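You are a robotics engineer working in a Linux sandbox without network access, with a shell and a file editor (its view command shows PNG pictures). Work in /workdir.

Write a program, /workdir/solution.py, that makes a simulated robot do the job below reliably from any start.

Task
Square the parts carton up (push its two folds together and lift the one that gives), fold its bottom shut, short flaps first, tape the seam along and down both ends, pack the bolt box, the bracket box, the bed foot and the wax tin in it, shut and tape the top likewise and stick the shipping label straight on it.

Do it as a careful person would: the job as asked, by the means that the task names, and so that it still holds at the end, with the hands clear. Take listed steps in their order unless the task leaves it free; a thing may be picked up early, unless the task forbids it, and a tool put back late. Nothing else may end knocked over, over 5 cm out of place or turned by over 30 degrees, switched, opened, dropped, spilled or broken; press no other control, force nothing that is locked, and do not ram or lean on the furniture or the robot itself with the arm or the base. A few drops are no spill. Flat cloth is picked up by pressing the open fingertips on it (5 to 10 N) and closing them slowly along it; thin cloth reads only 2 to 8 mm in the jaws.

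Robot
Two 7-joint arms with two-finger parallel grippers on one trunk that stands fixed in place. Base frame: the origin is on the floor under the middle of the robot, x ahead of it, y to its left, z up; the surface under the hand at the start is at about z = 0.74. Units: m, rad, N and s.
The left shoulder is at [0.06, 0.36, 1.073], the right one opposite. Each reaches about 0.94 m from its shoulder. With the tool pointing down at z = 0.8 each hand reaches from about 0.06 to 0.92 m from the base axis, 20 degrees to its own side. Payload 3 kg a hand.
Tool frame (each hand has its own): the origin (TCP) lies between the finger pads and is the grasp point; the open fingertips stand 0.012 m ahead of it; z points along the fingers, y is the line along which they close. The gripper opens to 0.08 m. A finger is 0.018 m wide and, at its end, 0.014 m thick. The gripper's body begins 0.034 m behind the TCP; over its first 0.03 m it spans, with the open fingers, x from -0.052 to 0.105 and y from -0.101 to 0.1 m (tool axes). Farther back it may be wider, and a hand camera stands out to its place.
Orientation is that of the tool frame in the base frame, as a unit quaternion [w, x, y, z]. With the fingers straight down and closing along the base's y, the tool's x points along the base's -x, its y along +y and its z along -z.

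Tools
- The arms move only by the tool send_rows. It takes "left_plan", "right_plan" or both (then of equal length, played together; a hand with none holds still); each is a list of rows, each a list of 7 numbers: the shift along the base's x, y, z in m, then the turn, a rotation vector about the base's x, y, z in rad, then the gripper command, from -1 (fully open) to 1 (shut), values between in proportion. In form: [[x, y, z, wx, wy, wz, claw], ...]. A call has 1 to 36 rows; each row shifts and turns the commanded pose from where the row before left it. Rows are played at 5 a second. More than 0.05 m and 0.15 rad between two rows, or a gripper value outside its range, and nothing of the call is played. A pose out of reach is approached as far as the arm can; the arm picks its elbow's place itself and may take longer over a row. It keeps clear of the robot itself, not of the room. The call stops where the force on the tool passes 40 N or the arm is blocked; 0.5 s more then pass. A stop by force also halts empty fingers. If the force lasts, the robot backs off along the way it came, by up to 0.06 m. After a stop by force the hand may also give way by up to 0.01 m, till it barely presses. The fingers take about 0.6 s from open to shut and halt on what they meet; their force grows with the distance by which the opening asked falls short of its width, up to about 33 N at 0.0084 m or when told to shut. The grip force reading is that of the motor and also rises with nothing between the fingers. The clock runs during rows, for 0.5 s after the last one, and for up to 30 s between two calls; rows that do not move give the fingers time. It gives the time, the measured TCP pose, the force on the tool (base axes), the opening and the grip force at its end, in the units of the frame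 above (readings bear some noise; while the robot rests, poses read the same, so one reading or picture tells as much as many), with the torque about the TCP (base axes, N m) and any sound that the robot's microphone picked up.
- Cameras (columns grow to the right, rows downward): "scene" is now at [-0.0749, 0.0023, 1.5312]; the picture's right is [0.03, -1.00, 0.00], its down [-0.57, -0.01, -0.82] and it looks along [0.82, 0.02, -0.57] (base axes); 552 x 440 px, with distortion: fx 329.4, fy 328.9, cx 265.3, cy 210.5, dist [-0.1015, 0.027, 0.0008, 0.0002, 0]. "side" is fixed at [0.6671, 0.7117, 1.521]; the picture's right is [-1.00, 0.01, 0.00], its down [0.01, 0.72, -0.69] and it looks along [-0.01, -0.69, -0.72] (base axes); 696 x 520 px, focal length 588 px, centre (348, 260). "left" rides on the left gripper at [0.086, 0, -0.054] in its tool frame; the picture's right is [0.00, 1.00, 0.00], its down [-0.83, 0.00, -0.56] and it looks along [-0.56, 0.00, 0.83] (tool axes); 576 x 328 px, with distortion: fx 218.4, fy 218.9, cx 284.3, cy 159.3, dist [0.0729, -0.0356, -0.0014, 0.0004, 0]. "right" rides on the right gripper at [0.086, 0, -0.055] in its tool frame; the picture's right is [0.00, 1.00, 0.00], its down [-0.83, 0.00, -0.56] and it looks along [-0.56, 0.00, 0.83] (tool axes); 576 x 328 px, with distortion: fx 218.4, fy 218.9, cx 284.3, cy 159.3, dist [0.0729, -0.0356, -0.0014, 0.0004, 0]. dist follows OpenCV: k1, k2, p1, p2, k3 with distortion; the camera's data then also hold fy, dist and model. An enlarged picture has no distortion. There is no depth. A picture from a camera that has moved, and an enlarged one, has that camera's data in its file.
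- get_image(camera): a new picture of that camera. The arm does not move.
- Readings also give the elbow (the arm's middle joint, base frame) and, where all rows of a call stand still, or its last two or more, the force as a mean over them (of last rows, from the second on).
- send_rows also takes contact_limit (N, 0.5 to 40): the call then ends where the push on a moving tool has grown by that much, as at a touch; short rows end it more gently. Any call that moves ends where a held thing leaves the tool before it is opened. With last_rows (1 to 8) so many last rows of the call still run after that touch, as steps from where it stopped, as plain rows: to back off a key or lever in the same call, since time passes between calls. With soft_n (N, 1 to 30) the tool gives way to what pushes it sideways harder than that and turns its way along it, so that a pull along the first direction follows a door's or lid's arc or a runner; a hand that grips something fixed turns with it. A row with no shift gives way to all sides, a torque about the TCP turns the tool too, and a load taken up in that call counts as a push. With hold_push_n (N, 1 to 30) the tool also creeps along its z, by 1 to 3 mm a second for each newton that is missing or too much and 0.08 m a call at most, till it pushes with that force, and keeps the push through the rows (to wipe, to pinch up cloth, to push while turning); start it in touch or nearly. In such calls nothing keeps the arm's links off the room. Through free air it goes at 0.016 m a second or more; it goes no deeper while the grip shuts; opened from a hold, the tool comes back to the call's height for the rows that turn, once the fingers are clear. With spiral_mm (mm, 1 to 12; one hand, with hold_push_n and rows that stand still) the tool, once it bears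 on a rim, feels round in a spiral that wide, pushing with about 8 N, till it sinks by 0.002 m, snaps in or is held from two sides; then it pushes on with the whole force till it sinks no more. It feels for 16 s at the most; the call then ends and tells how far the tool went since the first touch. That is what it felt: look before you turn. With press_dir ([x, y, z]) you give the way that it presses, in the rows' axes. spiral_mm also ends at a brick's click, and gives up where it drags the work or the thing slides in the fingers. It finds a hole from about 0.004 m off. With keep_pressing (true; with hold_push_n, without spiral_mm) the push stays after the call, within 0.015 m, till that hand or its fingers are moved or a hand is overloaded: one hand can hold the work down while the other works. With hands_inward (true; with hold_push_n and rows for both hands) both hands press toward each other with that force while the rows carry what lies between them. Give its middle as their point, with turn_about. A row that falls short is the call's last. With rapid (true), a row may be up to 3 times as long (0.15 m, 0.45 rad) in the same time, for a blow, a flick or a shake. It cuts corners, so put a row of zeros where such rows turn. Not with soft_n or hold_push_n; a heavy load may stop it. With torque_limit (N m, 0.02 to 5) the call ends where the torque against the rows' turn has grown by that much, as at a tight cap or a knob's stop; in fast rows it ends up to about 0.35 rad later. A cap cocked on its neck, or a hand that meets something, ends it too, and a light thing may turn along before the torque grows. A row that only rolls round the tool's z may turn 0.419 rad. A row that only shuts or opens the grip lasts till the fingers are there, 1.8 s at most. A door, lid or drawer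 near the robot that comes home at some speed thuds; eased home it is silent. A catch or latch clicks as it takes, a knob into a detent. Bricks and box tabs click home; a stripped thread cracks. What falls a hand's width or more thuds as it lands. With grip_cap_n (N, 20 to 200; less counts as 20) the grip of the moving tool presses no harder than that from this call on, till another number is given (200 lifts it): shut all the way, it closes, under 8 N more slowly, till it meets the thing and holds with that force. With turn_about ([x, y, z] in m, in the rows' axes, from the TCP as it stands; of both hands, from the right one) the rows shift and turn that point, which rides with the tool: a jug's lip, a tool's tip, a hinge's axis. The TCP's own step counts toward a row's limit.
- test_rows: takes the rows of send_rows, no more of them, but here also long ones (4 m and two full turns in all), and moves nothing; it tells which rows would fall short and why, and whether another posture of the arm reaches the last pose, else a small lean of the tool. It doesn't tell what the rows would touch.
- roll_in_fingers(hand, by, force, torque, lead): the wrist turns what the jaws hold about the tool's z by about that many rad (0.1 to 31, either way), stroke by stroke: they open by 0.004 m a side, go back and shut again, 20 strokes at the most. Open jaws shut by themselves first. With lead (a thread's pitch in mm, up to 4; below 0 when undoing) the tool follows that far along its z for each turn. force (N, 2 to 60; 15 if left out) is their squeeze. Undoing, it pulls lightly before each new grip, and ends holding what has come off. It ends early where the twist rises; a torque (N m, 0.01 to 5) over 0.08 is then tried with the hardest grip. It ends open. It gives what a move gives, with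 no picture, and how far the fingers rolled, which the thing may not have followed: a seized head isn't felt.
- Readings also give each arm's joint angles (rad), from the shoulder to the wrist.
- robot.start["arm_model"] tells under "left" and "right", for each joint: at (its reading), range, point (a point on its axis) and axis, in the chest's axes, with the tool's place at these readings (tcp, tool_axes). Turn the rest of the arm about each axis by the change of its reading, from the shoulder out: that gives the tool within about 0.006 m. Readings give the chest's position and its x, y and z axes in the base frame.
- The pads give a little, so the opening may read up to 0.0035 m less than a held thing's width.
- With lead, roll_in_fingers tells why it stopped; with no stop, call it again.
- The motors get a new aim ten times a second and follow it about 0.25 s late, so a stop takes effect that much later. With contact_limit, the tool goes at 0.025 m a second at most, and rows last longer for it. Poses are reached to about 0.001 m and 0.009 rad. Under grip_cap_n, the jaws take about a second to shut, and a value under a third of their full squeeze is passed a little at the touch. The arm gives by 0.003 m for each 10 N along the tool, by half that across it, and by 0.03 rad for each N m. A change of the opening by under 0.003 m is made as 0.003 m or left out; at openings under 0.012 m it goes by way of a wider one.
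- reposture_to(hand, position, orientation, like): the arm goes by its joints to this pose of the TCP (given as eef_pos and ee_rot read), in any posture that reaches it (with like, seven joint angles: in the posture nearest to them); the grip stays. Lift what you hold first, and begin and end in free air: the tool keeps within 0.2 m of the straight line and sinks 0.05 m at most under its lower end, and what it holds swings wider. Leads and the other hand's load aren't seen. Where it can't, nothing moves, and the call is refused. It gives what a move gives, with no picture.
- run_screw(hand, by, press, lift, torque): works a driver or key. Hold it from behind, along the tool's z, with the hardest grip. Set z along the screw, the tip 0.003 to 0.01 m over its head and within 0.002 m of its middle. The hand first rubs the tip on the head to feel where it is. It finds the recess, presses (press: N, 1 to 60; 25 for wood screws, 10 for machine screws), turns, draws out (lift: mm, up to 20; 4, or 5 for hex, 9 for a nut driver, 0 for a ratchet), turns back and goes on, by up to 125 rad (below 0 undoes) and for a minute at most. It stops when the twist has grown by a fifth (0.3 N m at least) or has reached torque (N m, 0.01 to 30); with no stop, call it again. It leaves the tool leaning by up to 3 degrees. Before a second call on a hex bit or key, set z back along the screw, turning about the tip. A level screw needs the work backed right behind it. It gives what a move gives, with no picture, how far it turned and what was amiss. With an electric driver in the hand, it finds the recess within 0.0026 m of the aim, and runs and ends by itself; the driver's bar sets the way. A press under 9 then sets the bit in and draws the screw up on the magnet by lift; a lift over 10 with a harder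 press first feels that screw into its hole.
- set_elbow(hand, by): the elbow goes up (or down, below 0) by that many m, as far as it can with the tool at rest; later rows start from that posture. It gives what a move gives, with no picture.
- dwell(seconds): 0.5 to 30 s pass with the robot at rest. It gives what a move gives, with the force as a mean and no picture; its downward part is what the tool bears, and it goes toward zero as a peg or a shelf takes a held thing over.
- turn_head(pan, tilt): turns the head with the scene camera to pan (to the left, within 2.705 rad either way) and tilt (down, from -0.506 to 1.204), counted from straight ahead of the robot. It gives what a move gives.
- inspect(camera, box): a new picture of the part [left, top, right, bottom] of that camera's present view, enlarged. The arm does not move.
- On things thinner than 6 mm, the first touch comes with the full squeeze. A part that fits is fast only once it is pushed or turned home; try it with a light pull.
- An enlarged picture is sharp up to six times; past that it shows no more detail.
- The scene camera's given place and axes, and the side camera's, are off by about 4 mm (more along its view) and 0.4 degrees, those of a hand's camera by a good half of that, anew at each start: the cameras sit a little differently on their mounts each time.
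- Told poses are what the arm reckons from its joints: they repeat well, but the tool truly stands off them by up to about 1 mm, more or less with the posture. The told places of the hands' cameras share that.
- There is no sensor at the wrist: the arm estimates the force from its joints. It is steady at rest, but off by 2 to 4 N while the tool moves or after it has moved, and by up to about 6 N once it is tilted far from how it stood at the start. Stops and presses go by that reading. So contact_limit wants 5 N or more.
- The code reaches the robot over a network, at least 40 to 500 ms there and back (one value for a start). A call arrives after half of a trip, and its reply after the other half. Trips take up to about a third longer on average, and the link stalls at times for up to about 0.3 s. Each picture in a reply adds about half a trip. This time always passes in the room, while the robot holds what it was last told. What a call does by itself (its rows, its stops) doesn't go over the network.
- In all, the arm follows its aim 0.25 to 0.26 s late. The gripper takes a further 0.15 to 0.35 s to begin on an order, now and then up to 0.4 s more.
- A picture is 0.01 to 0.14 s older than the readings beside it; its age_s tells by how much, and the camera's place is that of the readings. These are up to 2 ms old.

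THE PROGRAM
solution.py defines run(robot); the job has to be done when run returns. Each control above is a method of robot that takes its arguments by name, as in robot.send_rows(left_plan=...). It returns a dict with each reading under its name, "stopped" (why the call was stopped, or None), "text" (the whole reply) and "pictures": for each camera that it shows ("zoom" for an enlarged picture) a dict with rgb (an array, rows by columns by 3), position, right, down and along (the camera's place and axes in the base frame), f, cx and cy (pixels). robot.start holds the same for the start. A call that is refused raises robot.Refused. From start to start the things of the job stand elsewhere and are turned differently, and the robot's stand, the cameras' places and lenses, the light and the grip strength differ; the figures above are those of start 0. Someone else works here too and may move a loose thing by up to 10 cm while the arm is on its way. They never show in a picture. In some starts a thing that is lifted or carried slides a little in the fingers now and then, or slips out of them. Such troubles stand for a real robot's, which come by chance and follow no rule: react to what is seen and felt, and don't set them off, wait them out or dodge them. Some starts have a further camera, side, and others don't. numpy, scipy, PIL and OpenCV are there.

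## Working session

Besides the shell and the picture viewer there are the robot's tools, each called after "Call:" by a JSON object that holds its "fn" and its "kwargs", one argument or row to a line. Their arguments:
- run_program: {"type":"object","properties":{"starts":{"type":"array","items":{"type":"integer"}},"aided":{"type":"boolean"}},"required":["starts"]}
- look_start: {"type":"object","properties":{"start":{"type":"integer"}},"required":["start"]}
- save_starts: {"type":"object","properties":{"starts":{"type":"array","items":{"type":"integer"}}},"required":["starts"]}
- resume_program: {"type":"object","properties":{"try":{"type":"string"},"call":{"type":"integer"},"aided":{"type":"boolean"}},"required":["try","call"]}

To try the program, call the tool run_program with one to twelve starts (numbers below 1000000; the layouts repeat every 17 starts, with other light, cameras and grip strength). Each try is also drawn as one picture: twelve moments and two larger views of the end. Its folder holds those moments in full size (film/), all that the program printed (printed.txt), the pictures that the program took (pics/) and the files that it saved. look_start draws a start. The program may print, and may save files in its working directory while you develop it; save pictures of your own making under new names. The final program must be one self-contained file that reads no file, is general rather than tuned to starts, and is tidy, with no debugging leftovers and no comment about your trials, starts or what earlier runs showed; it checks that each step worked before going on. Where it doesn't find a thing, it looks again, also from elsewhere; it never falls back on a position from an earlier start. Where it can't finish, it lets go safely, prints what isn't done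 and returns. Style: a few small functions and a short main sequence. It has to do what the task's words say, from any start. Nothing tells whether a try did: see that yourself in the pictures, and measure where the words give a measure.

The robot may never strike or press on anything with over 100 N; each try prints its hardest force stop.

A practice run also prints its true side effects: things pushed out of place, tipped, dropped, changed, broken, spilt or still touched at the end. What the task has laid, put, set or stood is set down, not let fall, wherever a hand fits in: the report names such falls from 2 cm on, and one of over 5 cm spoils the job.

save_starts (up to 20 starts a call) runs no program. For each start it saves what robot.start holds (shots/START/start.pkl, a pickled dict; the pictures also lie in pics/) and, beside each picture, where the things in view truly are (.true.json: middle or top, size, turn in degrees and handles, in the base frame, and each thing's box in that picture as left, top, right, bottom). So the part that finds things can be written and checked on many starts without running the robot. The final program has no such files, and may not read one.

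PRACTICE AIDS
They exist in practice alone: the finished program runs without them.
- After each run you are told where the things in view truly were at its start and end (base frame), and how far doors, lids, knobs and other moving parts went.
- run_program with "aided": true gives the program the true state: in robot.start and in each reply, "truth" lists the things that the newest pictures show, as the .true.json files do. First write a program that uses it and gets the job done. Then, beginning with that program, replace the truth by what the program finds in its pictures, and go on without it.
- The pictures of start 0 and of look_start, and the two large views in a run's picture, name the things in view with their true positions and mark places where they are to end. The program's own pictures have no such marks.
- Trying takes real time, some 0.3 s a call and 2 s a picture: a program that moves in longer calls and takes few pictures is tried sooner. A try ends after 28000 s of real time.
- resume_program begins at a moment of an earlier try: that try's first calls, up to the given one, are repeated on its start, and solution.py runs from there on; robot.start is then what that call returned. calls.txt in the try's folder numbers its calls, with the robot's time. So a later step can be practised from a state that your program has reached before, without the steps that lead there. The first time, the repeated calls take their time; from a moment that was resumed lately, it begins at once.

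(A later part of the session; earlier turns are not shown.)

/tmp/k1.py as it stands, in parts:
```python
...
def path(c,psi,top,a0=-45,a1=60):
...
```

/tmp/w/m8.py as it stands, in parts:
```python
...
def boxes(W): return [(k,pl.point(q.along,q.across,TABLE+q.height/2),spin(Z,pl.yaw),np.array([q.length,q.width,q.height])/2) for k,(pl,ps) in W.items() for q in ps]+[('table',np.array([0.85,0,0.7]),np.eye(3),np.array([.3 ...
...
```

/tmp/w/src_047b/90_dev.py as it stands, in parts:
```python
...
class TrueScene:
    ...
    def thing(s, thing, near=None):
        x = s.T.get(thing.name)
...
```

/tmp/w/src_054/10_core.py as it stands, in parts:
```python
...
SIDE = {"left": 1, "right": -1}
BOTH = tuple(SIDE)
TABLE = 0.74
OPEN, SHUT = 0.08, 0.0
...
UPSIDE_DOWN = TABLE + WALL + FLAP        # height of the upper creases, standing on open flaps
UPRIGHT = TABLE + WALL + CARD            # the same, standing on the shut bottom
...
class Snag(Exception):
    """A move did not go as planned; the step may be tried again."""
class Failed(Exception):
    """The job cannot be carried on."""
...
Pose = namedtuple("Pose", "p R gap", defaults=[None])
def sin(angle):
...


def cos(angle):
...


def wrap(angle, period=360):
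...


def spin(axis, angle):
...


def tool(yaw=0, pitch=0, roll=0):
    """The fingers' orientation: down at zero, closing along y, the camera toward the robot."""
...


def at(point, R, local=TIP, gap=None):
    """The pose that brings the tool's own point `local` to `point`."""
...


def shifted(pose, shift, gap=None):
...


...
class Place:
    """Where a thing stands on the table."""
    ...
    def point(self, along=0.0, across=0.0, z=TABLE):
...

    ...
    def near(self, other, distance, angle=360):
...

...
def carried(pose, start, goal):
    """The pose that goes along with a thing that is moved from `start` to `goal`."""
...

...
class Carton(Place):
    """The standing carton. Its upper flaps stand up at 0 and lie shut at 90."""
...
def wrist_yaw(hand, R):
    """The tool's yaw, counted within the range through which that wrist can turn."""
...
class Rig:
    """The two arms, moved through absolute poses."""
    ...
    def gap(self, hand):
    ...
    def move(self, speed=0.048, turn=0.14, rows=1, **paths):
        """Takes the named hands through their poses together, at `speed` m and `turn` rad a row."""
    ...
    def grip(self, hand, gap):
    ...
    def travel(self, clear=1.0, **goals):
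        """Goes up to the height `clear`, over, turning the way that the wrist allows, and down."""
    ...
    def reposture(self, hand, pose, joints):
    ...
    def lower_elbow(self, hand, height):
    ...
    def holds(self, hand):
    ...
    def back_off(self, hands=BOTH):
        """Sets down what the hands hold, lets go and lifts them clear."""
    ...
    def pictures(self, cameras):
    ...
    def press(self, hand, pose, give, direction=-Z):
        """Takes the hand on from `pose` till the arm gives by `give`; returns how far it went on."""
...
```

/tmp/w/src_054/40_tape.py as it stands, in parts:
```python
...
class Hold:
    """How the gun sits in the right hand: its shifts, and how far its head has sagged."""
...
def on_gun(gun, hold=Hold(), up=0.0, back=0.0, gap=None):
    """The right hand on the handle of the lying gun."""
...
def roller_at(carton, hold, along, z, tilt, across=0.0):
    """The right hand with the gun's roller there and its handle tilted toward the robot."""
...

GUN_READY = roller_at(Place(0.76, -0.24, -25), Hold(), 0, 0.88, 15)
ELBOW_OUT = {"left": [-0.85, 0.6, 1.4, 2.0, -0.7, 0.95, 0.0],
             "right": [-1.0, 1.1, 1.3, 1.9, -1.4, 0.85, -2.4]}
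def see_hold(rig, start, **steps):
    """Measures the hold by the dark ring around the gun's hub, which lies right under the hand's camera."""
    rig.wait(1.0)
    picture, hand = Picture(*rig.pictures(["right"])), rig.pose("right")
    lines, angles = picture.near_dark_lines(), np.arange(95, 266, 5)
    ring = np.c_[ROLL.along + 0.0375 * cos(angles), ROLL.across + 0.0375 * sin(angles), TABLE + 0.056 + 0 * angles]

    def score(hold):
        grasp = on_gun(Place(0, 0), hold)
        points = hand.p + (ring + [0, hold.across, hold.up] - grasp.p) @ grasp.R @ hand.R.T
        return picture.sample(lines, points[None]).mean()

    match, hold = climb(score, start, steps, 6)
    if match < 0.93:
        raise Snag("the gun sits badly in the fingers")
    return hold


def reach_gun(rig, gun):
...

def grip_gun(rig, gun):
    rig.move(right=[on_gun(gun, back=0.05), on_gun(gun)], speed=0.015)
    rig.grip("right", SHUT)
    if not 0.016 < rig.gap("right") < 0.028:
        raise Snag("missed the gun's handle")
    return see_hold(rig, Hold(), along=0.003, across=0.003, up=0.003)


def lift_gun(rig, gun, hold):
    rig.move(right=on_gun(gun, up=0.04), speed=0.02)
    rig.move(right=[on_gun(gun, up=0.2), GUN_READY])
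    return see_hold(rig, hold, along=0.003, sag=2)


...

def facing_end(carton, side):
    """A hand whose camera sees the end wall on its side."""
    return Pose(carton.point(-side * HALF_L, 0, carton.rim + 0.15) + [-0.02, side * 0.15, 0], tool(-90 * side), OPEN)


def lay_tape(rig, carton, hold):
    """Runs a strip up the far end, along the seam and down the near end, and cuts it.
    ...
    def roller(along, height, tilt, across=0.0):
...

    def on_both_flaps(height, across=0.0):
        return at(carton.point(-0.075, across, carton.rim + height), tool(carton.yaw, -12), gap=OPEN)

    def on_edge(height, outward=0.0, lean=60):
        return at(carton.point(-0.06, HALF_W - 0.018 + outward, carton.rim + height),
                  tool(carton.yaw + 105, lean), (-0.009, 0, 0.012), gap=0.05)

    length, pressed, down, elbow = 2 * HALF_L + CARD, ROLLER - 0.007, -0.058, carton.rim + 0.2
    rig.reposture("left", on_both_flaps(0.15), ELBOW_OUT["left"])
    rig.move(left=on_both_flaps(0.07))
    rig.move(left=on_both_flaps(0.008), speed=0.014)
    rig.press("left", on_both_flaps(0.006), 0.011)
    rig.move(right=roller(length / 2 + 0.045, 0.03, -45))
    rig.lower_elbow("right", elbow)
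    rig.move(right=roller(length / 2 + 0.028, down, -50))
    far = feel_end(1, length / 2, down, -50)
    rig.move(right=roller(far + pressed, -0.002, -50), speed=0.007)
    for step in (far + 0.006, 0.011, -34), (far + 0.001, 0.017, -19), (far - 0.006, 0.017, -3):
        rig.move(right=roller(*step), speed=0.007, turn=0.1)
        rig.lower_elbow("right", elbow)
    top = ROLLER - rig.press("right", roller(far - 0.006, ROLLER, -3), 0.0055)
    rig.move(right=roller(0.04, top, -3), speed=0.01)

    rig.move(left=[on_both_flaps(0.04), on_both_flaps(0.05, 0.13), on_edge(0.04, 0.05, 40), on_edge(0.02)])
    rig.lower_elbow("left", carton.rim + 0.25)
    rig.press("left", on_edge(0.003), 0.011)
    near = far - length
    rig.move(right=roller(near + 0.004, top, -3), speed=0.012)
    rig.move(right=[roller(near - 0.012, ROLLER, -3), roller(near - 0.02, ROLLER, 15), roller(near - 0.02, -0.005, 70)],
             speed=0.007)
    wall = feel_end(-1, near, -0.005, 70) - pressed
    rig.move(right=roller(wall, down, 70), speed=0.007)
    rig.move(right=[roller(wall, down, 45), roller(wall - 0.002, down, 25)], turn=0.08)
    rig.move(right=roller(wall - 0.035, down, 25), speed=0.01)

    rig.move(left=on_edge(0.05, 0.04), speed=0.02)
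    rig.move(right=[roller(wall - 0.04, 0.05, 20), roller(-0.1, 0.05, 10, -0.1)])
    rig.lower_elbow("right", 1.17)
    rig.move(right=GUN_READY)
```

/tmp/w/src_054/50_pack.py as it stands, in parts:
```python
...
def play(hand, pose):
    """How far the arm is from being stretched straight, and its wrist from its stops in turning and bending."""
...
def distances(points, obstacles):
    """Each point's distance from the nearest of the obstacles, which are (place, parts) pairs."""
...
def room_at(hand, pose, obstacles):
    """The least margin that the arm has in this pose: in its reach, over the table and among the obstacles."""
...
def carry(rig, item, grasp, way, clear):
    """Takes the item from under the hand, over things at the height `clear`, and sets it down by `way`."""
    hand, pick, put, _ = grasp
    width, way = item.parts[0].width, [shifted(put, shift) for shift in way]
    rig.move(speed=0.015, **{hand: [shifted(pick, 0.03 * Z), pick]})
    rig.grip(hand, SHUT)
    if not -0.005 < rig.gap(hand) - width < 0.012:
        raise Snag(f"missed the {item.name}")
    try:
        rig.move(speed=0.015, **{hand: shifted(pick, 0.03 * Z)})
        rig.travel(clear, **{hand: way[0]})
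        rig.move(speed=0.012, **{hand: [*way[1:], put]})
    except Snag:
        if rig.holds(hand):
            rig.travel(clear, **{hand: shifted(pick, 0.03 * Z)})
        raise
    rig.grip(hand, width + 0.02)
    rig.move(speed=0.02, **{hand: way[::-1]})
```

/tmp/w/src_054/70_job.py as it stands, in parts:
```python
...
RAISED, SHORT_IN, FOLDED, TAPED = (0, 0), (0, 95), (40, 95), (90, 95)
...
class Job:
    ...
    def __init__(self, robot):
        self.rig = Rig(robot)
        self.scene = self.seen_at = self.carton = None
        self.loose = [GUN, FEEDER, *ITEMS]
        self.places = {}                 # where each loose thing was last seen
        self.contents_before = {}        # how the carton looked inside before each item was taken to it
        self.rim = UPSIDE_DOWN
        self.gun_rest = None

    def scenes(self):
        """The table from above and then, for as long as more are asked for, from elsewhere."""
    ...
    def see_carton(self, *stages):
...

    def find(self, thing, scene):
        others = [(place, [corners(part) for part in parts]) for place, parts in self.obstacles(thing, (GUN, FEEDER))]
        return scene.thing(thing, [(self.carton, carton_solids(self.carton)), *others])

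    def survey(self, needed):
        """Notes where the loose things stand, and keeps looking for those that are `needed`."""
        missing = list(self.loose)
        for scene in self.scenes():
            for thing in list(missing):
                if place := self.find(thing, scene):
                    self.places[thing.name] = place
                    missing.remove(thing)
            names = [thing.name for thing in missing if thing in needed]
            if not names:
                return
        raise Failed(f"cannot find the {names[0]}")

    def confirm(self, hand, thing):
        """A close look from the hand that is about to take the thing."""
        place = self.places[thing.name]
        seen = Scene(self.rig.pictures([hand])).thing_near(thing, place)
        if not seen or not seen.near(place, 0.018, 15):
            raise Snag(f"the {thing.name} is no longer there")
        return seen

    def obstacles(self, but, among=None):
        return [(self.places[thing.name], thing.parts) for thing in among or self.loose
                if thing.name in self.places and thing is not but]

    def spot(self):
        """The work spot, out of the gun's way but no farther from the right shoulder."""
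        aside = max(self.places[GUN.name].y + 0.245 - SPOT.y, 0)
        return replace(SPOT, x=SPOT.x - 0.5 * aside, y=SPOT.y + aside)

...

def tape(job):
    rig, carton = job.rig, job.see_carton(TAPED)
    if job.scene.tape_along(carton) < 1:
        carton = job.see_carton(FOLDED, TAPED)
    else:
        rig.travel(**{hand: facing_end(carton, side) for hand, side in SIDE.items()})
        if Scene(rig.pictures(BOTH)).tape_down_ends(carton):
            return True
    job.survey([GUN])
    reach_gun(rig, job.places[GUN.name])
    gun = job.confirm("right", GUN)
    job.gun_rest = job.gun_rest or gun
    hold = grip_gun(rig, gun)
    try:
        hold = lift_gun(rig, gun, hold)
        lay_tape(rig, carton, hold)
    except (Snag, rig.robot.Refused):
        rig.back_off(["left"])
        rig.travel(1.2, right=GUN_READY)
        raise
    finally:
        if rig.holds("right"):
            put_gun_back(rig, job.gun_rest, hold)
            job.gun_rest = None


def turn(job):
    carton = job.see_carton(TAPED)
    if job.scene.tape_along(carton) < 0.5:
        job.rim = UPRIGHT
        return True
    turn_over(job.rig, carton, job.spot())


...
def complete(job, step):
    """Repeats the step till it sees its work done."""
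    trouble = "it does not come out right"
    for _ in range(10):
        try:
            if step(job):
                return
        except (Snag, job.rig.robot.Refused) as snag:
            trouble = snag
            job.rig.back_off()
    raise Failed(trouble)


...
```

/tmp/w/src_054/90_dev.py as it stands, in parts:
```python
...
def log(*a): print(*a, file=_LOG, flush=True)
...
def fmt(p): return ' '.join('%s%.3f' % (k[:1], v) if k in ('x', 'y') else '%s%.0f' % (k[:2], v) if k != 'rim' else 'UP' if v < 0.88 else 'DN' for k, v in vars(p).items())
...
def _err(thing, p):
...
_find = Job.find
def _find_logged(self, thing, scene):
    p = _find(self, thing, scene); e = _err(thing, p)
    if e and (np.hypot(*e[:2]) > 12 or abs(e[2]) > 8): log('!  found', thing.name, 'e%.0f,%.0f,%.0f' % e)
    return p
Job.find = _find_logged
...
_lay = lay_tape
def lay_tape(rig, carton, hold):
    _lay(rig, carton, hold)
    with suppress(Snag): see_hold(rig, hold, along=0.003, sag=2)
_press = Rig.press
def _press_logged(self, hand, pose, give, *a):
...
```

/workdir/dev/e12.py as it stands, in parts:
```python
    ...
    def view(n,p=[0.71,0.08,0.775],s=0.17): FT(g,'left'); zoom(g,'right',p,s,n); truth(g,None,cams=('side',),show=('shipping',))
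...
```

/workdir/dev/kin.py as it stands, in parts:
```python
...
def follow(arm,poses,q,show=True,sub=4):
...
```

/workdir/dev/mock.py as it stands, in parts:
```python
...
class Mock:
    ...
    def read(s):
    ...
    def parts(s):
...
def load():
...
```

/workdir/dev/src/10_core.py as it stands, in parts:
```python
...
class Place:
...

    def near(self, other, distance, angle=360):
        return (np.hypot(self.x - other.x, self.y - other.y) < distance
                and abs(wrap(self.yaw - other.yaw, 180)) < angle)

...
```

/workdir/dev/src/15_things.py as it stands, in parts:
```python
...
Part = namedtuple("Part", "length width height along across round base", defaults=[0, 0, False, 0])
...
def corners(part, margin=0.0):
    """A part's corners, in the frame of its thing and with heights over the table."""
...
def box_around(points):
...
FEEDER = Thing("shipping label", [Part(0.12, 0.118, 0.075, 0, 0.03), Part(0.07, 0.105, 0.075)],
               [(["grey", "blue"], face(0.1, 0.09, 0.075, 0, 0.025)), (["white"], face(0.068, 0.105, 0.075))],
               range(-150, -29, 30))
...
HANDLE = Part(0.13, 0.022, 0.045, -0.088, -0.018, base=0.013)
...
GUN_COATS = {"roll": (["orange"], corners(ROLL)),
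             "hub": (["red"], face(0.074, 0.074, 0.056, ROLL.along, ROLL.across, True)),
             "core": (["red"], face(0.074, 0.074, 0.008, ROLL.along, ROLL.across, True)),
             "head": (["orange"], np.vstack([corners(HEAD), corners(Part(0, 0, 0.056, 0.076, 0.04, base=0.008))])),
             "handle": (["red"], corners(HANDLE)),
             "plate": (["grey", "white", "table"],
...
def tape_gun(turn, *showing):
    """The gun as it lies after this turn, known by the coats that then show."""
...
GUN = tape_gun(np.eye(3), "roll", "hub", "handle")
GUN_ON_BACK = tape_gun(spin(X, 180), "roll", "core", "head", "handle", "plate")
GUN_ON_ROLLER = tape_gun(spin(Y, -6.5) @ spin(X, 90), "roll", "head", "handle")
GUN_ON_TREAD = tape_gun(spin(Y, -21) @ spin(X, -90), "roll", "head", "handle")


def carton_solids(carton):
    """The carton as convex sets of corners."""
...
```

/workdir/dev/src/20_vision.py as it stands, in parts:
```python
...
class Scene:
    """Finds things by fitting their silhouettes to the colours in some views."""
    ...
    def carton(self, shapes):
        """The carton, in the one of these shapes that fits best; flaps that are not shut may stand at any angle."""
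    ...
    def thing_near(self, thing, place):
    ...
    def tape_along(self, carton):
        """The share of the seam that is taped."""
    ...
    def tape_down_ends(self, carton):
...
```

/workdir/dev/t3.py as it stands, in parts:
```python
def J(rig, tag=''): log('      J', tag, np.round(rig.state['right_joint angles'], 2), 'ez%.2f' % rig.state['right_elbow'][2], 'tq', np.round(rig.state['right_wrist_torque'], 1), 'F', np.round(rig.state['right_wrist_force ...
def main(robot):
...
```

View /tmp/m.png

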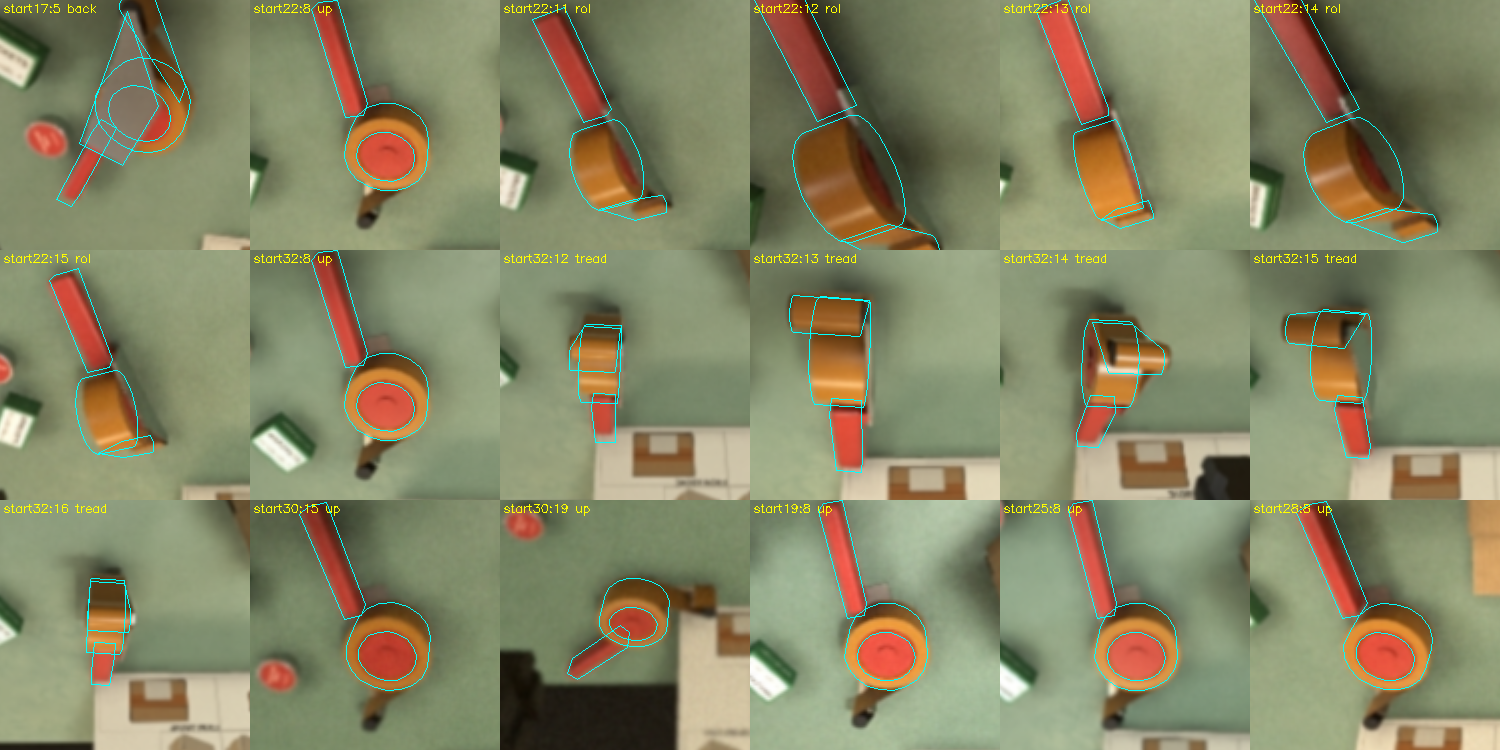

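```bash
cd /workdir/dev; python3 - <<'E'
def sub(f,a,b,n=1):
    s=open('src/'+f).read(); assert s.count(a)>=1,(f,a); open('src/'+f,'w').write(s.replace(a,b) if n==0 else s.replace(a,b,n))
sub('15_things.py','''"head": (["orange"],''','''"head": (["brown"],''')
f='40_tape.py'
sub(f,'Hold(), 0, 0.88, 15)','Hold(), 0, 0.797, 15)')
sub(f,'match < 0.93','match < 0.85')
s=open('src/'+f).read()
a=s.index('def lift_gun'); b=s.index('def facing_end')
s=s[:a]+'''def swing_up(gun, hold):
    """Poses that raise the handle of the lifted gun while its head stays low over the table."""
    flat = on_gun(gun, hold, up=0.045)
    turn = Rotation.from_matrix(GUN_READY.R @ flat.R.T).as_rotvec()
    return [Pose(flat.p + (GUN_READY.p - flat.p) * [share, share, sin(90 * share)],
                 Rotation.from_rotvec(turn * share).as_matrix() @ flat.R) for share in np.linspace(0, 1, 7)]


def lift_gun(rig, gun, hold):
    rig.move(right=swing_up(gun, hold), speed=0.02, turn=0.1)
    return see_hold(rig, hold, along=0.003, sag=2)


def put_gun_back(rig, gun, hold):
    rig.move(right=on_gun(gun, hold, up=0.045), speed=0.02)
    rig.move(right=on_gun(gun, hold), speed=0.008)
    rig.grip("right", 0.06)
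    rig.move(right=[on_gun(gun, hold, back=0.07), on_gun(gun, up=0.2)], speed=0.03)


def on_both_flaps(carton, height, across=0.0):
    return at(carton.point(-0.075, across, carton.rim + height), tool(carton.yaw, -12), gap=OPEN)


def hold_shut(rig, carton):
    rig.reposture("left", on_both_flaps(carton, 0.15), ELBOW_OUT["left"])
    rig.move(left=on_both_flaps(carton, 0.07))
    rig.move(left=on_both_flaps(carton, 0.008), speed=0.014)
    rig.press("left", on_both_flaps(carton, 0.006), 0.011)


'''+s[b:]
open('src/'+f,'w').write(s)
sub(f,'''    def on_both_flaps(height, across=0.0):
        return at(carton.point(-0.075, across, carton.rim + height), tool(carton.yaw, -12), gap=OPEN)

''','')
sub(f,'''    rig.reposture("left", on_both_flaps(0.15), ELBOW_OUT["left"])
    rig.move(left=on_both_flaps(0.07))
    rig.move(left=on_both_flaps(0.008), speed=0.014)
    rig.press("left", on_both_flaps(0.006), 0.011)
    rig.move(right=roller(length / 2 + 0.045, 0.03, -45))
    rig.lower_elbow("right", elbow)
    rig.move(right=roller(length / 2 + 0.028, down, -50))
''','''    rig.lower_elbow("right", elbow)
    rig.move(right=roller(length / 2 + 0.04, down, -50), speed=0.02, turn=0.1)
''')
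sub(f,'[on_both_flaps(0.04), on_both_flaps(0.05, 0.13), on_edge','[on_both_flaps(carton, 0.04), on_both_flaps(carton, 0.05, 0.13), on_edge')
sub(f,'''    rig.move(right=[roller(wall - 0.04, 0.05, 20), roller(-0.1, 0.05, 10, -0.1)])
    rig.lower_elbow("right", 1.17)
    rig.move(right=GUN_READY)
''','''    rig.move(right=roller(wall - 0.04, 0.045, 20), speed=0.03)


def gun_from_carton(rig, carton, gun, hold):
    """Brings the gun back over the carton, and then low over the table."""
    def over(along, across):
        return roller_at(carton, hold, along, carton.rim + 0.045, 15, across)

    rig.move(right=[shifted(rig.aim["right"], max(over(0, 0).p[2] - rig.aim["right"].p[2], 0) * Z), over(-0.03, -0.05)], speed=0.03)
    rig.lower_elbow("right", 1.17)
    rig.move(right=[over(0.12, -0.12), *swing_up(gun, hold)[::-1]], speed=0.03, turn=0.1)
''')
E
cat > /tmp/w/m21.py <<'E'
import sys; sys.argv=['x']; sys.path.insert(0,'/tmp/w')
from m8 import *
G=on_gun(Place(0,0)); load=(np.vstack([s for _,s in GUN_COATS.values()])+TABLE*Z-G.p)@G.R
print([round((P.p+load@P.R.T)[:,2].min()-TABLE,3) for P in swing_up(Place(0.764,-0.27,10),Hold())])
for gy,sp in ((-0.271,Place(0.66,0.04,-45)),(-0.171,Place(0.643,0.074,-45)),(-0.371,Place(0.66,0.04,-45))):
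  for rim in UPSIDE_DOWN,UPRIGHT:
    print('=====',gy,rim); m=mock.Mock(); m.margin2=0.02; m.margin=0.015; rig=Rig(m); gun=Place(0.764,gy,10); c=Carton(sp.x,sp.y,-47,rim,90,95); h=Hold()
    m.card=0.022; reach_gun(rig,gun); rig.move(right=on_gun(gun)); hold_shut(rig,c); m.gun=True
    m.boxes=boxes({'carton':(c,[Part(0.227,0.157,rim-TABLE)])})[:1]
    rig.move(right=swing_up(gun,h),speed=0.02,turn=0.1); m.margin=-0.01; lay_tape(rig,c,h); m.margin=0.015; print('elbow %.2f'%rig.state['right_elbow'][2]); gun_from_carton(rig,c,gun,h); m.boxes=[]; put_gun_back(rig,gun,h); print(m.t, m.q['right'])
E
python3 /tmp/w/m21.py; cd /tmp/w; python3 g3.py 053_start17:5 052_start22:{8,11,14,15} 052_start32:{12,14,15,16}
```

```text
[np.float64(0.045), np.float64(0.056), np.float64(0.06), np.float64(0.056), np.float64(0.05), np.float64(0.046), np.float64(0.044)]
===== -0.271 0.9179999999999999
  repost right 0.000
  repost left 0.000
elbow 1.22
  gun_from_carton:929 right err 0.000 slack 0.03 j2 jump 0.27 [-1.   1.4  1.3  1.8 -1.6  0.9 -2.3]
94.7 [-1.09  1.22  1.5   1.9  -1.51  1.07 -2.46]
===== -0.271 0.8444999999999999
  repost right 0.000
  repost left 0.000
  lay_tape:897 right err 0.000 slack 0.03 j2 jump 0.09 [-0.7  1.7  1.4  1.3 -0.2  0.4 -0.6]
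  feel_end:888 right err 0.000 slack 0.03 j2 jump 0.03 [-0.7  1.7  1.4  1.5 -0.2  0.3 -0.6]
  lay_tape:903 right err 0.000 slack 0.05 j2 jump 0.01 [-0.8  1.7  1.6  1.7 -2.1  0.5  0.5]
  lay_tape:904 right err 0.000 slack 0.04 j2 jump 0.03 [-0.7  1.7  1.6  1.8 -2.3  0.5  0.7]
  lay_tape:910 right err 0.000 slack 0.03 j2 jump 0.03 [-0.6  1.7  1.6  2.  -2.5  0.8  1. ]
  lay_tape:911 right err 0.000 slack 0.03 j5 jump 0.03 [ 0.   1.3  1.3  2.  -2.8  1.5  0.8]
  lay_tape:911 right err 0.000 slack 0.03 j5 jump 0.03 [ 0.1  1.3  1.2  2.  -2.8  1.5  0.8]
  feel_end:888 right err 0.000 slack 0.03 j5 jump 0.02 [ 0.1  1.2  1.2  2.  -2.8  1.5  0.8]
  lay_tape:914 right err 0.000 slack 0.03 j5 jump 0.02 [ 0.2  1.2  1.1  1.9 -2.8  1.5  0.9]
  lay_tape:915 right err 0.000 slack 0.04 j5 jump 0.05 [-0.4  1.3  1.4  2.  -2.7  1.   1.2]
elbow 1.17
  gun_from_carton:929 right err 0.077 slack 0.03 j5 jump 0.65 [ 0.2  1.  -0.2  1.2 -2.8 -0.5 -0.3]
  put_gun_back:854 right err 0.008 slack 0.03 j5 jump 0.00 [ 0.2  1.  -0.2  1.2 -2.8 -0.5 -0.3]
  put_gun_back:855 right err 0.006 slack 0.03 j5 jump 0.02 [ 0.1  1.1 -0.1  1.2 -2.8 -0.5 -0.3]
  put_gun_back:856 right err 0.000 slack 0.03 j5 jump 0.00 [ 0.1  1.1 -0.1  1.2 -2.8 -0.5 -0.3]
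  put_gun_back:857 right err 0.049 slack 0.03 j5 jump 0.09 [ 0.2  0.6 -0.2  1.5 -2.8 -0.5 -0.3]
93.54999999999998 [ 0.2   0.61 -0.2   1.47 -2.83 -0.55 -0.33]
===== -0.171 0.9179999999999999
  repost right 0.000
  repost left 0.000
elbow 1.21
  gun_from_carton:929 right err 0.000 slack 0.03 j2 jump 0.26 [-0.9  1.4  1.3  1.8 -1.6  0.9 -2.1]
94.89999999999999 [-0.88  1.18  1.46  1.84 -1.52  1.09 -2.31]
===== -0.171 0.8444999999999999
  repost right 0.000
  repost left 0.000
  lay_tape:897 right err 0.000 slack 0.03 j2 jump 0.10 [-0.7  1.7  1.4  1.4 -0.2  0.3 -0.6]
  feel_end:888 right err 0.000 slack 0.03 j2 jump 0.02 [-0.7  1.7  1.3  1.5 -0.2  0.2 -0.6]
  lay_tape:903 right err 0.000 slack 0.04 j2 jump 0.01 [-0.7  1.7  1.6  1.8 -2.2  0.5  0.6]
  lay_tape:904 right err 0.000 slack 0.03 j2 jump 0.03 [-0.7  1.7  1.6  1.8 -2.3  0.6  0.8]
  lay_tape:910 right err 0.000 slack 0.03 j2 jump 0.03 [-0.5  1.7  1.6  2.  -2.6  0.8  1.1]
  lay_tape:911 right err 0.000 slack 0.03 j2 jump 0.02 [ 0.1  1.3  1.3  1.9 -2.8  1.5  0.8]
  lay_tape:911 right err 0.000 slack 0.03 j5 jump 0.03 [ 0.2  1.3  1.2  1.9 -2.8  1.5  0.7]
  feel_end:888 right err 0.000 slack 0.03 j5 jump 0.02 [ 0.2  1.3  1.2  1.9 -2.8  1.5  0.7]
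  lay_tape:914 right err 0.000 slack 0.03 j5 jump 0.02 [ 0.2  1.3  1.1  1.8 -2.8  1.5  0.8]
  lay_tape:915 right err 0.000 slack 0.04 j5 jump 0.05 [-0.3  1.4  1.4  2.  -2.7  1.1  1.2]
elbow 1.15
  gun_from_carton:929 right err 0.070 slack 0.03 j5 jump 0.51 [ 0.3  0.9 -0.1  1.2 -2.8 -0.5 -0. ]
  gun_from_carton:929 right err 0.023 slack 0.03 j5 jump 0.07 [ 0.4  1.  -0.2  1.2 -2.8 -0.5 -0.1]
  put_gun_back:854 right err 0.016 slack 0.03 j5 jump 0.00 [ 0.4  1.  -0.2  1.2 -2.8 -0.5 -0.1]
  put_gun_back:855 right err 0.015 slack 0.03 j5 jump 0.02 [ 0.4  1.1 -0.2  1.1 -2.8 -0.5 -0.1]
  put_gun_back:856 right err 0.009 slack 0.03 j5 jump 0.00 [ 0.4  1.1 -0.2  1.1 -2.8 -0.5 -0.1]
  put_gun_back:857 right err 0.055 slack 0.03 j5 jump 0.08 [ 0.4  0.7 -0.3  1.4 -2.8 -0.5 -0.2]
94.69999999999999 [ 0.43  0.66 -0.3   1.41 -2.83 -0.55 -0.16]
===== -0.371 0.9179999999999999
  repost right 0.000
  repost left 0.000
elbow 1.22
  gun_from_carton:929 right err 0.000 slack 0.03 j2 jump 0.26 [-1.2  1.5  1.3  1.8 -1.6  1.  -2.5]
94.7 [-1.26  1.28  1.52  1.91 -1.5   1.08 -2.63]
===== -0.371 0.8444999999999999
  repost right 0.000
  repost left 0.000
  lay_tape:897 right err 0.000 slack 0.03 j2 jump 0.09 [-0.7  1.7  1.4  1.3 -0.2  0.4 -0.6]
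  feel_end:888 right err 0.000 slack 0.03 j2 jump 0.03 [-0.7  1.7  1.4  1.5 -0.2  0.3 -0.6]
  lay_tape:903 right err 0.000 slack 0.05 j2 jump 0.01 [-0.8  1.7  1.6  1.7 -2.1  0.5  0.5]
  lay_tape:904 right err 0.000 slack 0.04 j2 jump 0.03 [-0.7  1.7  1.6  1.8 -2.3  0.5  0.7]
  lay_tape:910 right err 0.000 slack 0.03 j2 jump 0.03 [-0.6  1.7  1.6  2.  -2.5  0.8  1. ]
  lay_tape:911 right err 0.000 slack 0.03 j5 jump 0.03 [ 0.   1.3  1.3  2.  -2.8  1.5  0.8]
  lay_tape:911 right err 0.000 slack 0.03 j5 jump 0.03 [ 0.1  1.3  1.2  2.  -2.8  1.5  0.8]
  feel_end:888 right err 0.000 slack 0.03 j5 jump 0.02 [ 0.1  1.2  1.2  2.  -2.8  1.5  0.8]
  lay_tape:914 right err 0.000 slack 0.03 j5 jump 0.02 [ 0.2  1.2  1.1  1.9 -2.8  1.5  0.9]
  lay_tape:915 right err 0.000 slack 0.04 j5 jump 0.05 [-0.4  1.3  1.4  2.  -2.7  1.   1.2]
elbow 1.17
  gun_from_carton:929 right err 0.087 slack 0.03 j5 jump 0.65 [-0.1  0.9 -0.1  1.3 -2.8 -0.5 -0.5]
  put_gun_back:854 right err 0.010 slack 0.03 j5 jump 0.00 [-0.1  0.9 -0.1  1.3 -2.8 -0.5 -0.5]
  put_gun_back:855 right err 0.008 slack 0.03 j5 jump 0.02 [-0.1  1.1 -0.1  1.2 -2.8 -0.5 -0.5]
  put_gun_back:856 right err 0.002 slack 0.03 j5 jump 0.00 [-0.1  1.1 -0.1  1.2 -2.8 -0.5 -0.5]
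  put_gun_back:857 right err 0.051 slack 0.03 j5 jump 0.08 [-0.1  0.6 -0.1  1.5 -2.8 -0.5 -0.5]
93.54999999999998 [-0.05  0.6  -0.09  1.48 -2.83 -0.55 -0.5 ]
053_start17:5    up 0.04r back 0.54r rol 0.28l tread 0.08r => back 0.751,-0.371,145 None 2s
052_start22:8    up 0.66r back 0.09r rol 0.14r tread 0.13r => up 0.764,-0.273,9 None 1s
052_start22:11   up 0.14r back 0.21r rol 0.47r tread 0.15r => rol 0.761,-0.297,18 None 2s
052_start22:14   up 0.15r back 0.18r rol 0.41r tread 0.13r => rol 0.760,-0.295,20 None 2s
052_start22:15   up 0.13r back 0.14r rol 0.52r tread 0.18r => rol 0.760,-0.296,18 None 1s
052_start32:12   up -0.16r back 0.21r rol 0.42r tread 0.65r => tread 0.888,-0.212,-184 None 1s
052_start32:14   up 0.02r back 0.11r rol 0.19r tread 0.57r => tread 0.890,-0.213,-183 None 1s
052_start32:15   up 0.00l back 0.29r rol 0.23r tread 0.49r => tread 0.882,-0.213,-184 None 2s
052_start32:16   up -0.08r back 0.10r rol 0.41r tread 0.75r => tread 0.889,-0.215,-184 None 1s
```

```bash
cd /tmp/w; cat > m22.py <<'E'
import sys; sys.argv=['x']; sys.path.insert(0,'/tmp/w')
from m8 import *
import copy
for gy,sp in ((-0.271,Place(0.66,0.04,-45)),(-0.171,Place(0.643,0.074,-41)),(-0.371,Place(0.67,0.03,-51))):
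  for rim in UPSIDE_DOWN,UPRIGHT:
    print('=====',gy,rim); m=mock.Mock(True); rig=Rig(m); gun=Place(0.764,gy,10); c=Carton(sp.x,sp.y,sp.yaw,rim,90,95); h=Hold()
    m.card=0.022; reach_gun(rig,gun); rig.move(right=on_gun(gun)); hold_shut(rig,c); m.gun=True
    rig.move(right=swing_up(gun,h),speed=0.02,turn=0.1); lay_tape(rig,c,h); m.worst=0
    over=lambda a,b: roller_at(c,h,a,rim+0.045,15,b); o=''
    for k,P in enumerate([over(-0.05,-0.04),over(0.03,-0.08),over(0.12,-0.12),*swing_up(gun,h)[::-1]]):
        rig.move(right=P,speed=0.03,turn=0.1); q=m.q['right'].copy(); e=rig.state['right_elbow'][2]
        if k in (1,): rig.lower_elbow('right',rim+0.22)
        if k<5 or k==9: o+=' | %.1f %.1f %.1f e%.2f'%(q[1],q[4],q[5],e)
    print(o,'%.3f'%m.worst)
E
python3 m22.py
```

```text
===== -0.271 0.9179999999999999
 | 1.2 -2.3 0.7 e1.20 | 1.2 -2.2 0.6 e1.19 | 1.4 -2.1 0.6 e1.13 | 1.7 -1.2 0.4 e1.02 | 1.7 -1.1 0.7 e1.04 | 1.4 -1.8 0.9 e1.11 0.000
===== -0.271 0.8444999999999999
 | 1.3 -2.5 0.7 e1.17 | 1.3 -2.4 0.6 e1.17 | 1.6 -2.3 0.6 e1.06 | 1.7 -1.2 0.4 e1.02 | 1.7 -1.1 0.7 e1.04 | 1.4 -1.8 0.9 e1.11 0.000
===== -0.171 0.9179999999999999
 | 1.2 -2.3 0.7 e1.21 | 1.2 -2.2 0.5 e1.20 | 1.4 -2.1 0.6 e1.13 | 1.7 -1.2 0.4 e1.02 | 1.7 -1.1 0.6 e1.04 | 1.4 -1.8 0.9 e1.11 0.000
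===== -0.171 0.8444999999999999
 | 1.2 -2.5 0.7 e1.18 | 1.2 -2.4 0.5 e1.18 | 1.6 -2.3 0.6 e1.06 | 1.7 -1.2 0.4 e1.02 | 1.7 -1.1 0.6 e1.04 | 1.4 -1.8 0.9 e1.11 0.000
===== -0.371 0.9179999999999999
 | 1.2 -2.3 0.9 e1.20 | 1.2 -2.3 0.7 e1.19 | 1.5 -2.2 0.7 e1.12 | 1.7 -1.2 0.4 e1.02 | 1.7 -1.1 0.7 e1.03 | 1.4 -1.7 0.9 e1.09 0.000
===== -0.371 0.8444999999999999
 | 1.4 -2.5 0.9 e1.14 | 1.4 -2.5 0.8 e1.13 | 1.6 -2.4 0.7 e1.06 | 1.7 -1.2 0.4 e1.02 | 1.7 -1.1 0.7 e1.03 | 1.4 -1.7 0.9 e1.09 0.000
```

```bash
cd /workdir/dev; python3 - <<'E'
def sub(f,a,b,n=1):
    s=open('src/'+f).read(); assert s.count(a)>=1,(f,a); open('src/'+f,'w').write(s.replace(a,b) if n==0 else s.replace(a,b,n))
f='40_tape.py'
sub(f,'Hold(), 0, 0.797, 15)','Hold(), 0, 0.8, 15)')
s=open('src/'+f).read()
a=s.index('def put_gun_back'); b=s.index('def on_both_flaps')
s=s[:a]+s[b:]
a=s.index('    rig.move(left=on_edge(0.05, 0.04), speed=0.02)')
s=s[:a].rstrip('\n')+'''


def put_gun_back(rig, carton, rest, hold):
    """Brings the gun back over the carton and then low over the table."""
    over, beyond = (roller_at(carton, hold, along, carton.rim + 0.045, 15, across)
                    for along, across in ((0.03, -0.08), (0.12, -0.12)))
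    rig.move(right=[shifted(rig.aim["right"], (over.p - rig.aim["right"].p) * Z), over], speed=0.03)
    rig.lower_elbow("right", carton.rim + 0.22)
    rig.move(right=[beyond, *swing_up(rest, hold)[::-1]], speed=0.03, turn=0.1)
    rig.move(right=on_gun(rest, hold), speed=0.008)
    rig.grip("right", 0.06)
    rig.move(right=[on_gun(rest, hold, back=0.07), on_gun(rest, up=0.2)], speed=0.03)
'''
open('src/'+f,'w').write(s)
sub(f,'''    rig.move(right=roller(wall - 0.035, down, 25), speed=0.01)''','''    rig.move(right=roller(wall - 0.038, down, 20), speed=0.01)''')
sub('10_core.py','''    def near(self, other, distance, angle=360):
        return (np.hypot(self.x - other.x, self.y - other.y) < distance
                and abs(wrap(self.yaw - other.yaw, 180)) < angle)''','''    def near(self, other, distance, angle=360, period=180):
        return (np.hypot(self.x - other.x, self.y - other.y) < distance
                and abs(wrap(self.yaw - other.yaw, period)) < angle)''')
open('src/55_fallen.py','w').write('''

# ---------------------------------------------------------------- a gun that has fallen

HANDLE_END = -0.138                      # held here, the gun swings down between the fingers
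HANGING = 0.292                          # how far it then hangs down


def tip_gun(rig, lie, gun, obstacles):
    """Pushes over the gun that stands on edge, so that its hub comes up."""
    roll, *others = lie.parts
    options = []
    for hand, flip, lean in product(SIDE, (0, 180), range(-30, 31, 15)):
        path = [at(gun.point(roll.along - 0.01, across * np.sign(roll.across), TABLE + height),
                   tool(gun.yaw + flip, lean), gap=SHUT)
                for across, height in ((0.09, 0.14), (0.09, 0.08), (0.07, 0.08), (0.045, 0.094),
                                       (0.014, 0.1), (-0.015, 0.096), (-0.015, 0.16))]
        room = min(room_at(hand, pose, [*obstacles, (gun, others)]) for pose in path)
        options.append((min(room, 0.02) - 0.0001 * abs(lean), hand, path))
    room, hand, path = max(options, key=itemgetter(0))
    if room < -0.01:
        raise Failed("no hand gets at the fallen tape gun")
    rig.travel(1.05, **{hand: path[0]})
    rig.move(speed=0.012, **{hand: path[1:]})


def laying_down(rest, flip):
    """Poses that swing the hanging gun's head forward, and bring its handle back and down."""
    return [Pose(rest.point(HANDLE_END + 0.26 * (1 - sin(a)), HANDLE.across, TABLE + 0.029 * sin(a) + HANGING * cos(a)),
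                 spin(Z, rest.yaw) @ spin(Y, a / 4 - 45) @ tool(flip)) for a in range(10, 91, 10)]


def plan_retrieval(lie, gun, rest, obstacles):
    """The grasp on the handle and the poses that follow. A handle whose end is out of reach is first drawn nearer."""
    way = rest.point() - gun.point()
    nearer = Place(*(gun.point() + way * min(0.12 / np.linalg.norm(way), 1))[:2],
                   gun.yaw + np.clip(wrap(rest.yaw - gun.yaw), -30, 30))
    options = []
    for along, flip, lean in product((HANDLE_END, -0.1, -0.06), (0, 180), range(-30, 31, 15)):
        pick = Pose(gun.point(along, lie.parts[2].across, TABLE + 0.029), tool(gun.yaw + flip, lean))
        if along == HANDLE_END:
            path = [shifted(pick, 0.15 * Z), *laying_down(rest, flip + 180 * (lie is GUN_ON_BACK))]
        else:
            path = [shifted(pick, 0.002 * Z), carried(pick, gun, nearer)]
        room = min(room_at("right", pick, [*obstacles, (gun, lie.parts)], fingers_aside=True),
                   *(play("right", pose) for pose in path))
        options.append((min(room, 0.015) + 0.014 * (along == HANDLE_END) - 0.00005 * abs(lean), pick, path))
    room, pick, path = max(options, key=itemgetter(0))
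    if room < -0.005:
        raise Failed("no hand gets at the fallen tape gun")
    return pick, path


def retrieve_gun(rig, pick, path):
    rig.move(right=[shifted(pick, 0.03 * Z), pick], speed=0.015)
    rig.grip("right", SHUT)
    check_handle(rig)
    rig.move(right=path[0], speed=0.02)
    if len(path) > 2:
        rig.travel(TABLE + HANGING + 0.06, right=path[1])
    rig.move(right=path[1:], speed=0.02)
    rig.grip("right", 0.06)
    rig.move(right=shifted(path[-1], 0.06 * Z), speed=0.02)
'''.replace(', (gun, lie.parts)], fingers_aside=True)',', (gun, lie.parts[:2])])'))
sub(f,'''def grip_gun(rig, gun):
    rig.move(right=[on_gun(gun, back=0.05), on_gun(gun)], speed=0.015)
    rig.grip("right", SHUT)
    if not 0.016 < rig.gap("right") < 0.028:
        raise Snag("missed the gun's handle")
''','''def grip_handle(rig):
    rig.grip("right", SHUT)
    if not 0.016 < rig.gap("right") < 0.028:
        raise Snag("missed the gun's handle")


def grip_gun(rig, gun):
    rig.move(right=[on_gun(gun, back=0.05), on_gun(gun)], speed=0.015)
    grip_handle(rig)
''')
sub('55_fallen.py','''    rig.grip("right", SHUT)
    check_handle(rig)
''','''    grip_handle(rig)
''')
sub('50_pack.py','if not -0.005 < rig.gap(hand) - width < 0.012','if not -0.008 < rig.gap(hand) - width < 0.012')
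f='70_job.py'
s=open('src/'+f).read()
a=s.index('    def find(self'); b=s.index('    def spot(self')
s=s[:a]+'''    def find(self, thing, scene):
        """Notes how and where the thing lies, if it is in view."""
        others = [(place, [corners(part) for part in parts]) for place, parts in self.obstacles(thing, (GUN, FEEDER))]
        ways = [thing, *FALLEN.get(thing.name, [])] if thing.name in self.lifted else [thing]
        found = scene.thing(ways, [(self.carton, carton_solids(self.carton)), *others])
        if found:
            self.lies[thing.name], self.places[thing.name] = found
        return found

    def survey(self, needed):
        """Notes where the loose things stand, and keeps looking for those that are `needed`."""
        missing = self.loose
        for scene in self.scenes():
            missing = [thing for thing in missing if not self.find(thing, scene)]
            names = [thing.name for thing in missing if thing in needed]
            if not names:
                return
        raise Failed(f"cannot find the {names[0]}")

    def confirm(self, hand, thing):
        """A close look from the hand that is about to take the thing."""
        place = self.places[thing.name]
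        seen = Scene(self.rig.pictures([hand])).thing_near(self.lies[thing.name], place)
        if not seen or not seen.near(place, 0.018, 15):
            raise Snag(f"the {thing.name} is no longer there")
        self.lifted.add(thing.name)
        return seen

    def obstacles(self, but, among=None):
        return [(self.places[thing.name], self.lies[thing.name].parts) for thing in among or self.loose
                if thing.name in self.places and thing.name != but.name]

'''+s[b:]
a=s.index('def tape(job)'); b=s.index('def turn(job)')
s=s[:a]+'''def restore_gun(job):
    """Makes the next move that brings a fallen gun back to where and how it lay."""
    lie, gun = job.lies[GUN.name], job.places[GUN.name]
    obstacles = [*job.obstacles(but=GUN), (job.carton, [box_around(np.vstack(carton_solids(job.carton)))])]
    if lie in (GUN_ON_ROLLER, GUN_ON_TREAD):
        return tip_gun(job.rig, lie, gun, obstacles)
    pick, path = plan_retrieval(lie, gun, job.gun_rest, obstacles)
    job.rig.travel(1.05, right=shifted(pick, 0.035 * Z - 0.03 * pick.R[:, 2], OPEN))
    retrieve_gun(job.rig, carried(pick, gun, job.confirm("right", GUN)), path)


def is_taped(job):
    carton = job.see_carton(TAPED)
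    if job.scene.tape_along(carton) < 1:
        return False
    job.rig.travel(**{hand: facing_end(carton, side) for hand, side in SIDE.items()})
    return Scene(job.rig.pictures(BOTH)).tape_down_ends(carton)


def tape(job):
    rig, carton = job.rig, job.see_carton(FOLDED, TAPED)
    job.survey([GUN])
    gun = job.places[GUN.name]
    if job.gun_rest and not (job.lies[GUN.name] is GUN and gun.near(job.gun_rest, 0.035, 20, period=360)):
        return restore_gun(job)
    if is_taped(job):
        return True
    hold_shut(rig, carton)
    reach_gun(rig, gun)
    gun = job.confirm("right", GUN)
    job.gun_rest = job.gun_rest or gun
    hold = grip_gun(rig, gun)
    try:
        hold = lift_gun(rig, gun, hold)
        lay_tape(rig, carton, hold)
    finally:
        rig.back_off(["left"])
        if rig.holds("right"):
            put_gun_back(rig, carton, job.gun_rest, hold)


'''+s[b:]
open('src/'+f,'w').write(s)
sub(f,'''        self.places = {}                 # where each loose thing was last seen
''','''        self.places, self.lies = {}, {}  # where, and which way up, each loose thing was last seen
        self.lifted = set()              # the names of those that may have fallen
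''')
sub(f,'range(10):','range(14):')
sub('15_things.py','''GUN_ON_TREAD = tape_gun(spin(Y, -21) @ spin(X, -90), "roll", "head", "handle")
''','''GUN_ON_TREAD = tape_gun(spin(Y, -21) @ spin(X, -90), "roll", "head", "handle")
FALLEN = {GUN.name: [GUN_ON_BACK, GUN_ON_ROLLER, GUN_ON_TREAD]}
''')
f='90_dev.py'
sub(f,'''    p = _find(self, thing, scene); e = _err(thing, p)
    if e and (np.hypot(*e[:2]) > 12 or abs(e[2]) > 8): log('!  found', thing.name, 'e%.0f,%.0f,%.0f' % e)
    return p''','''    r = _find(self, thing, scene); p = r and r[1]; e = _err(thing, p)
    if r and (r[0] is not thing or thing is GUN and self.gun_rest and not p.near(self.gun_rest, 0.02, 10, 360)): log('!  FALLEN', thing.name, [thing, *FALLEN[thing.name]].index(r[0]), fmt(p))
    elif e and (np.hypot(*e[:2]) > 12 or abs(e[2]) > 8): log('!  found', thing.name, 'e%.0f,%.0f,%.0f' % e)
    return r''')
sub(f,'''    _lay(rig, carton, hold)
    with suppress(Snag): see_hold(rig, hold, along=0.003, sag=2)
''','''    _lay(rig, carton, hold)
''')
E
cat > /tmp/w/m23.py <<'E'
import sys; sys.argv=['x']; sys.path.insert(0,'/tmp/w')
from m8 import *
rng=np.random.default_rng(0); c=Carton(0.66,0.04,-47,UPSIDE_DOWN,45,95); rest=Place(0.764,-0.27,10); obs=[(c,[box_around(np.vstack(carton_solids(c)))])]
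for lie in (GUN,GUN_ON_BACK,GUN_ON_ROLLER,GUN_ON_TREAD): print([np.round(p,3) for p in lie.parts][:3])
for k in range(40):
    lie=(GUN,GUN_ON_BACK,GUN_ON_ROLLER,GUN_ON_TREAD)[k%4]; yaw=rng.uniform(-180,180); head=Place(rng.normal(0.76,0.03),rng.normal(-0.26,0.04),yaw); gun=Place(*head.point(-0.14)[:2],yaw)
    if min(distances(gun.point()+corners(p)@spin(Z,yaw).T,obs).min() for p in lie.parts)<0.01: continue
    m=mock.Mock(); rig=Rig(m); m.card=0.022; m.margin2=0.02; m.margin=0.0; m.boxes=boxes({'c':obs[0]}); o='%d %.2f %.2f %.0f'%(k%4,gun.x,gun.y,yaw)
    try:
        if k%4>1: tip_gun(rig,lie,gun,obs)
        else:
            pick,path=plan_retrieval(lie,gun,rest,obs); o+=' n%d y%d>%d'%(len(path),wrist_yaw('right',pick.R),wrist_yaw('right',path[-1].R))
            rig.travel(1.05,right=shifted(pick,0.035*Z-0.03*pick.R[:,2],OPEN)); retrieve_gun(rig,pick,path)
    except Failed as e: o+=' FAILED'
    print(o)
E
python3 /tmp/w/m23.py
```

```text
[array([0.11, 0.1 , 0.06, 0.04, 0.01, 0.  , 0.01]), array([ 0.08,  0.1 ,  0.06,  0.12, -0.01,  0.  ,  0.01]), array([ 0.13,  0.02,  0.04, -0.09, -0.02,  0.  ,  0.01])]
[array([ 0.11,  0.1 ,  0.05,  0.04, -0.01,  0.  ,  0.  ]), array([0.08, 0.1 , 0.05, 0.12, 0.01, 0.  , 0.  ]), array([ 0.13,  0.02,  0.04, -0.09,  0.02,  0.  ,  0.01])]
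[array([ 0.1 ,  0.05,  0.11,  0.03, -0.03,  0.  ,  0.01]), array([ 0.09,  0.05,  0.1 ,  0.12, -0.03,  0.  ,  0.  ]), array([ 0.13,  0.03,  0.04, -0.09, -0.03,  0.  ,  0.  ])]
[array([0.11, 0.05, 0.1 , 0.04, 0.03, 0.  , 0.  ]), array([0.04, 0.05, 0.16, 0.11, 0.03, 0.  , 0.04]), array([ 0.13,  0.03,  0.07, -0.09,  0.03,  0.  ,  0.  ])]
0 0.66 -0.34 49 n10 y49>10
1 0.88 -0.23 -174 FAILED
2 0.68 -0.38 38
  tip_gun:1104 right j4 0.81
3 0.87 -0.31 157
0 0.84 -0.42 129 FAILED
  <module>:13 right j4 0.88
  retrieve_gun:1135 right j4 0.63
  retrieve_gun:1135 near -0.026 right neck-c
  grip_handle:834 right j4 0.63
  grip_handle:834 near -0.026 right neck-c
  retrieve_gun:1137 right j4 0.63
  retrieve_gun:1137 near -0.026 right neck-c
  retrieve_gun:1140 right j4 0.87
  retrieve_gun:1140 near -0.018 right neck-c
1 0.81 -0.15 -117 n2 y63>93
3 0.84 -0.15 -135 FAILED
0 0.66 -0.38 42 n10 y41>10
1 0.89 -0.27 173 FAILED
2 0.70 -0.40 68
3 0.74 -0.38 80
0 0.62 -0.22 -5 n10 y-5>10
2 0.67 -0.33 34
3 0.91 -0.27 140 FAILED
0 0.92 -0.18 -150 FAILED
3 0.76 -0.42 107
1 0.65 -0.34 29 n10 y28>190
2 0.84 -0.10 -108 FAILED
3 0.87 -0.15 -142 FAILED
0 0.61 -0.14 -21 n10 y-21>10
1 0.88 -0.23 178 FAILED
2 0.83 -0.39 93 FAILED
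3 0.78 -0.44 103
0 0.75 -0.37 76 n10 y76>10
1 0.72 -0.33 82 n10 y-97>9
2 0.95 -0.26 -175 FAILED
3 0.90 -0.26 165 FAILED
0 0.85 -0.40 140 FAILED
  tip_gun:1104 right j4 0.84
3 0.87 -0.29 155
0 0.67 -0.38 41 n10 y41>10
1 0.90 -0.24 -174 FAILED
2 0.86 -0.26 154 FAILED
3 0.91 -0.16 -156 FAILED
```

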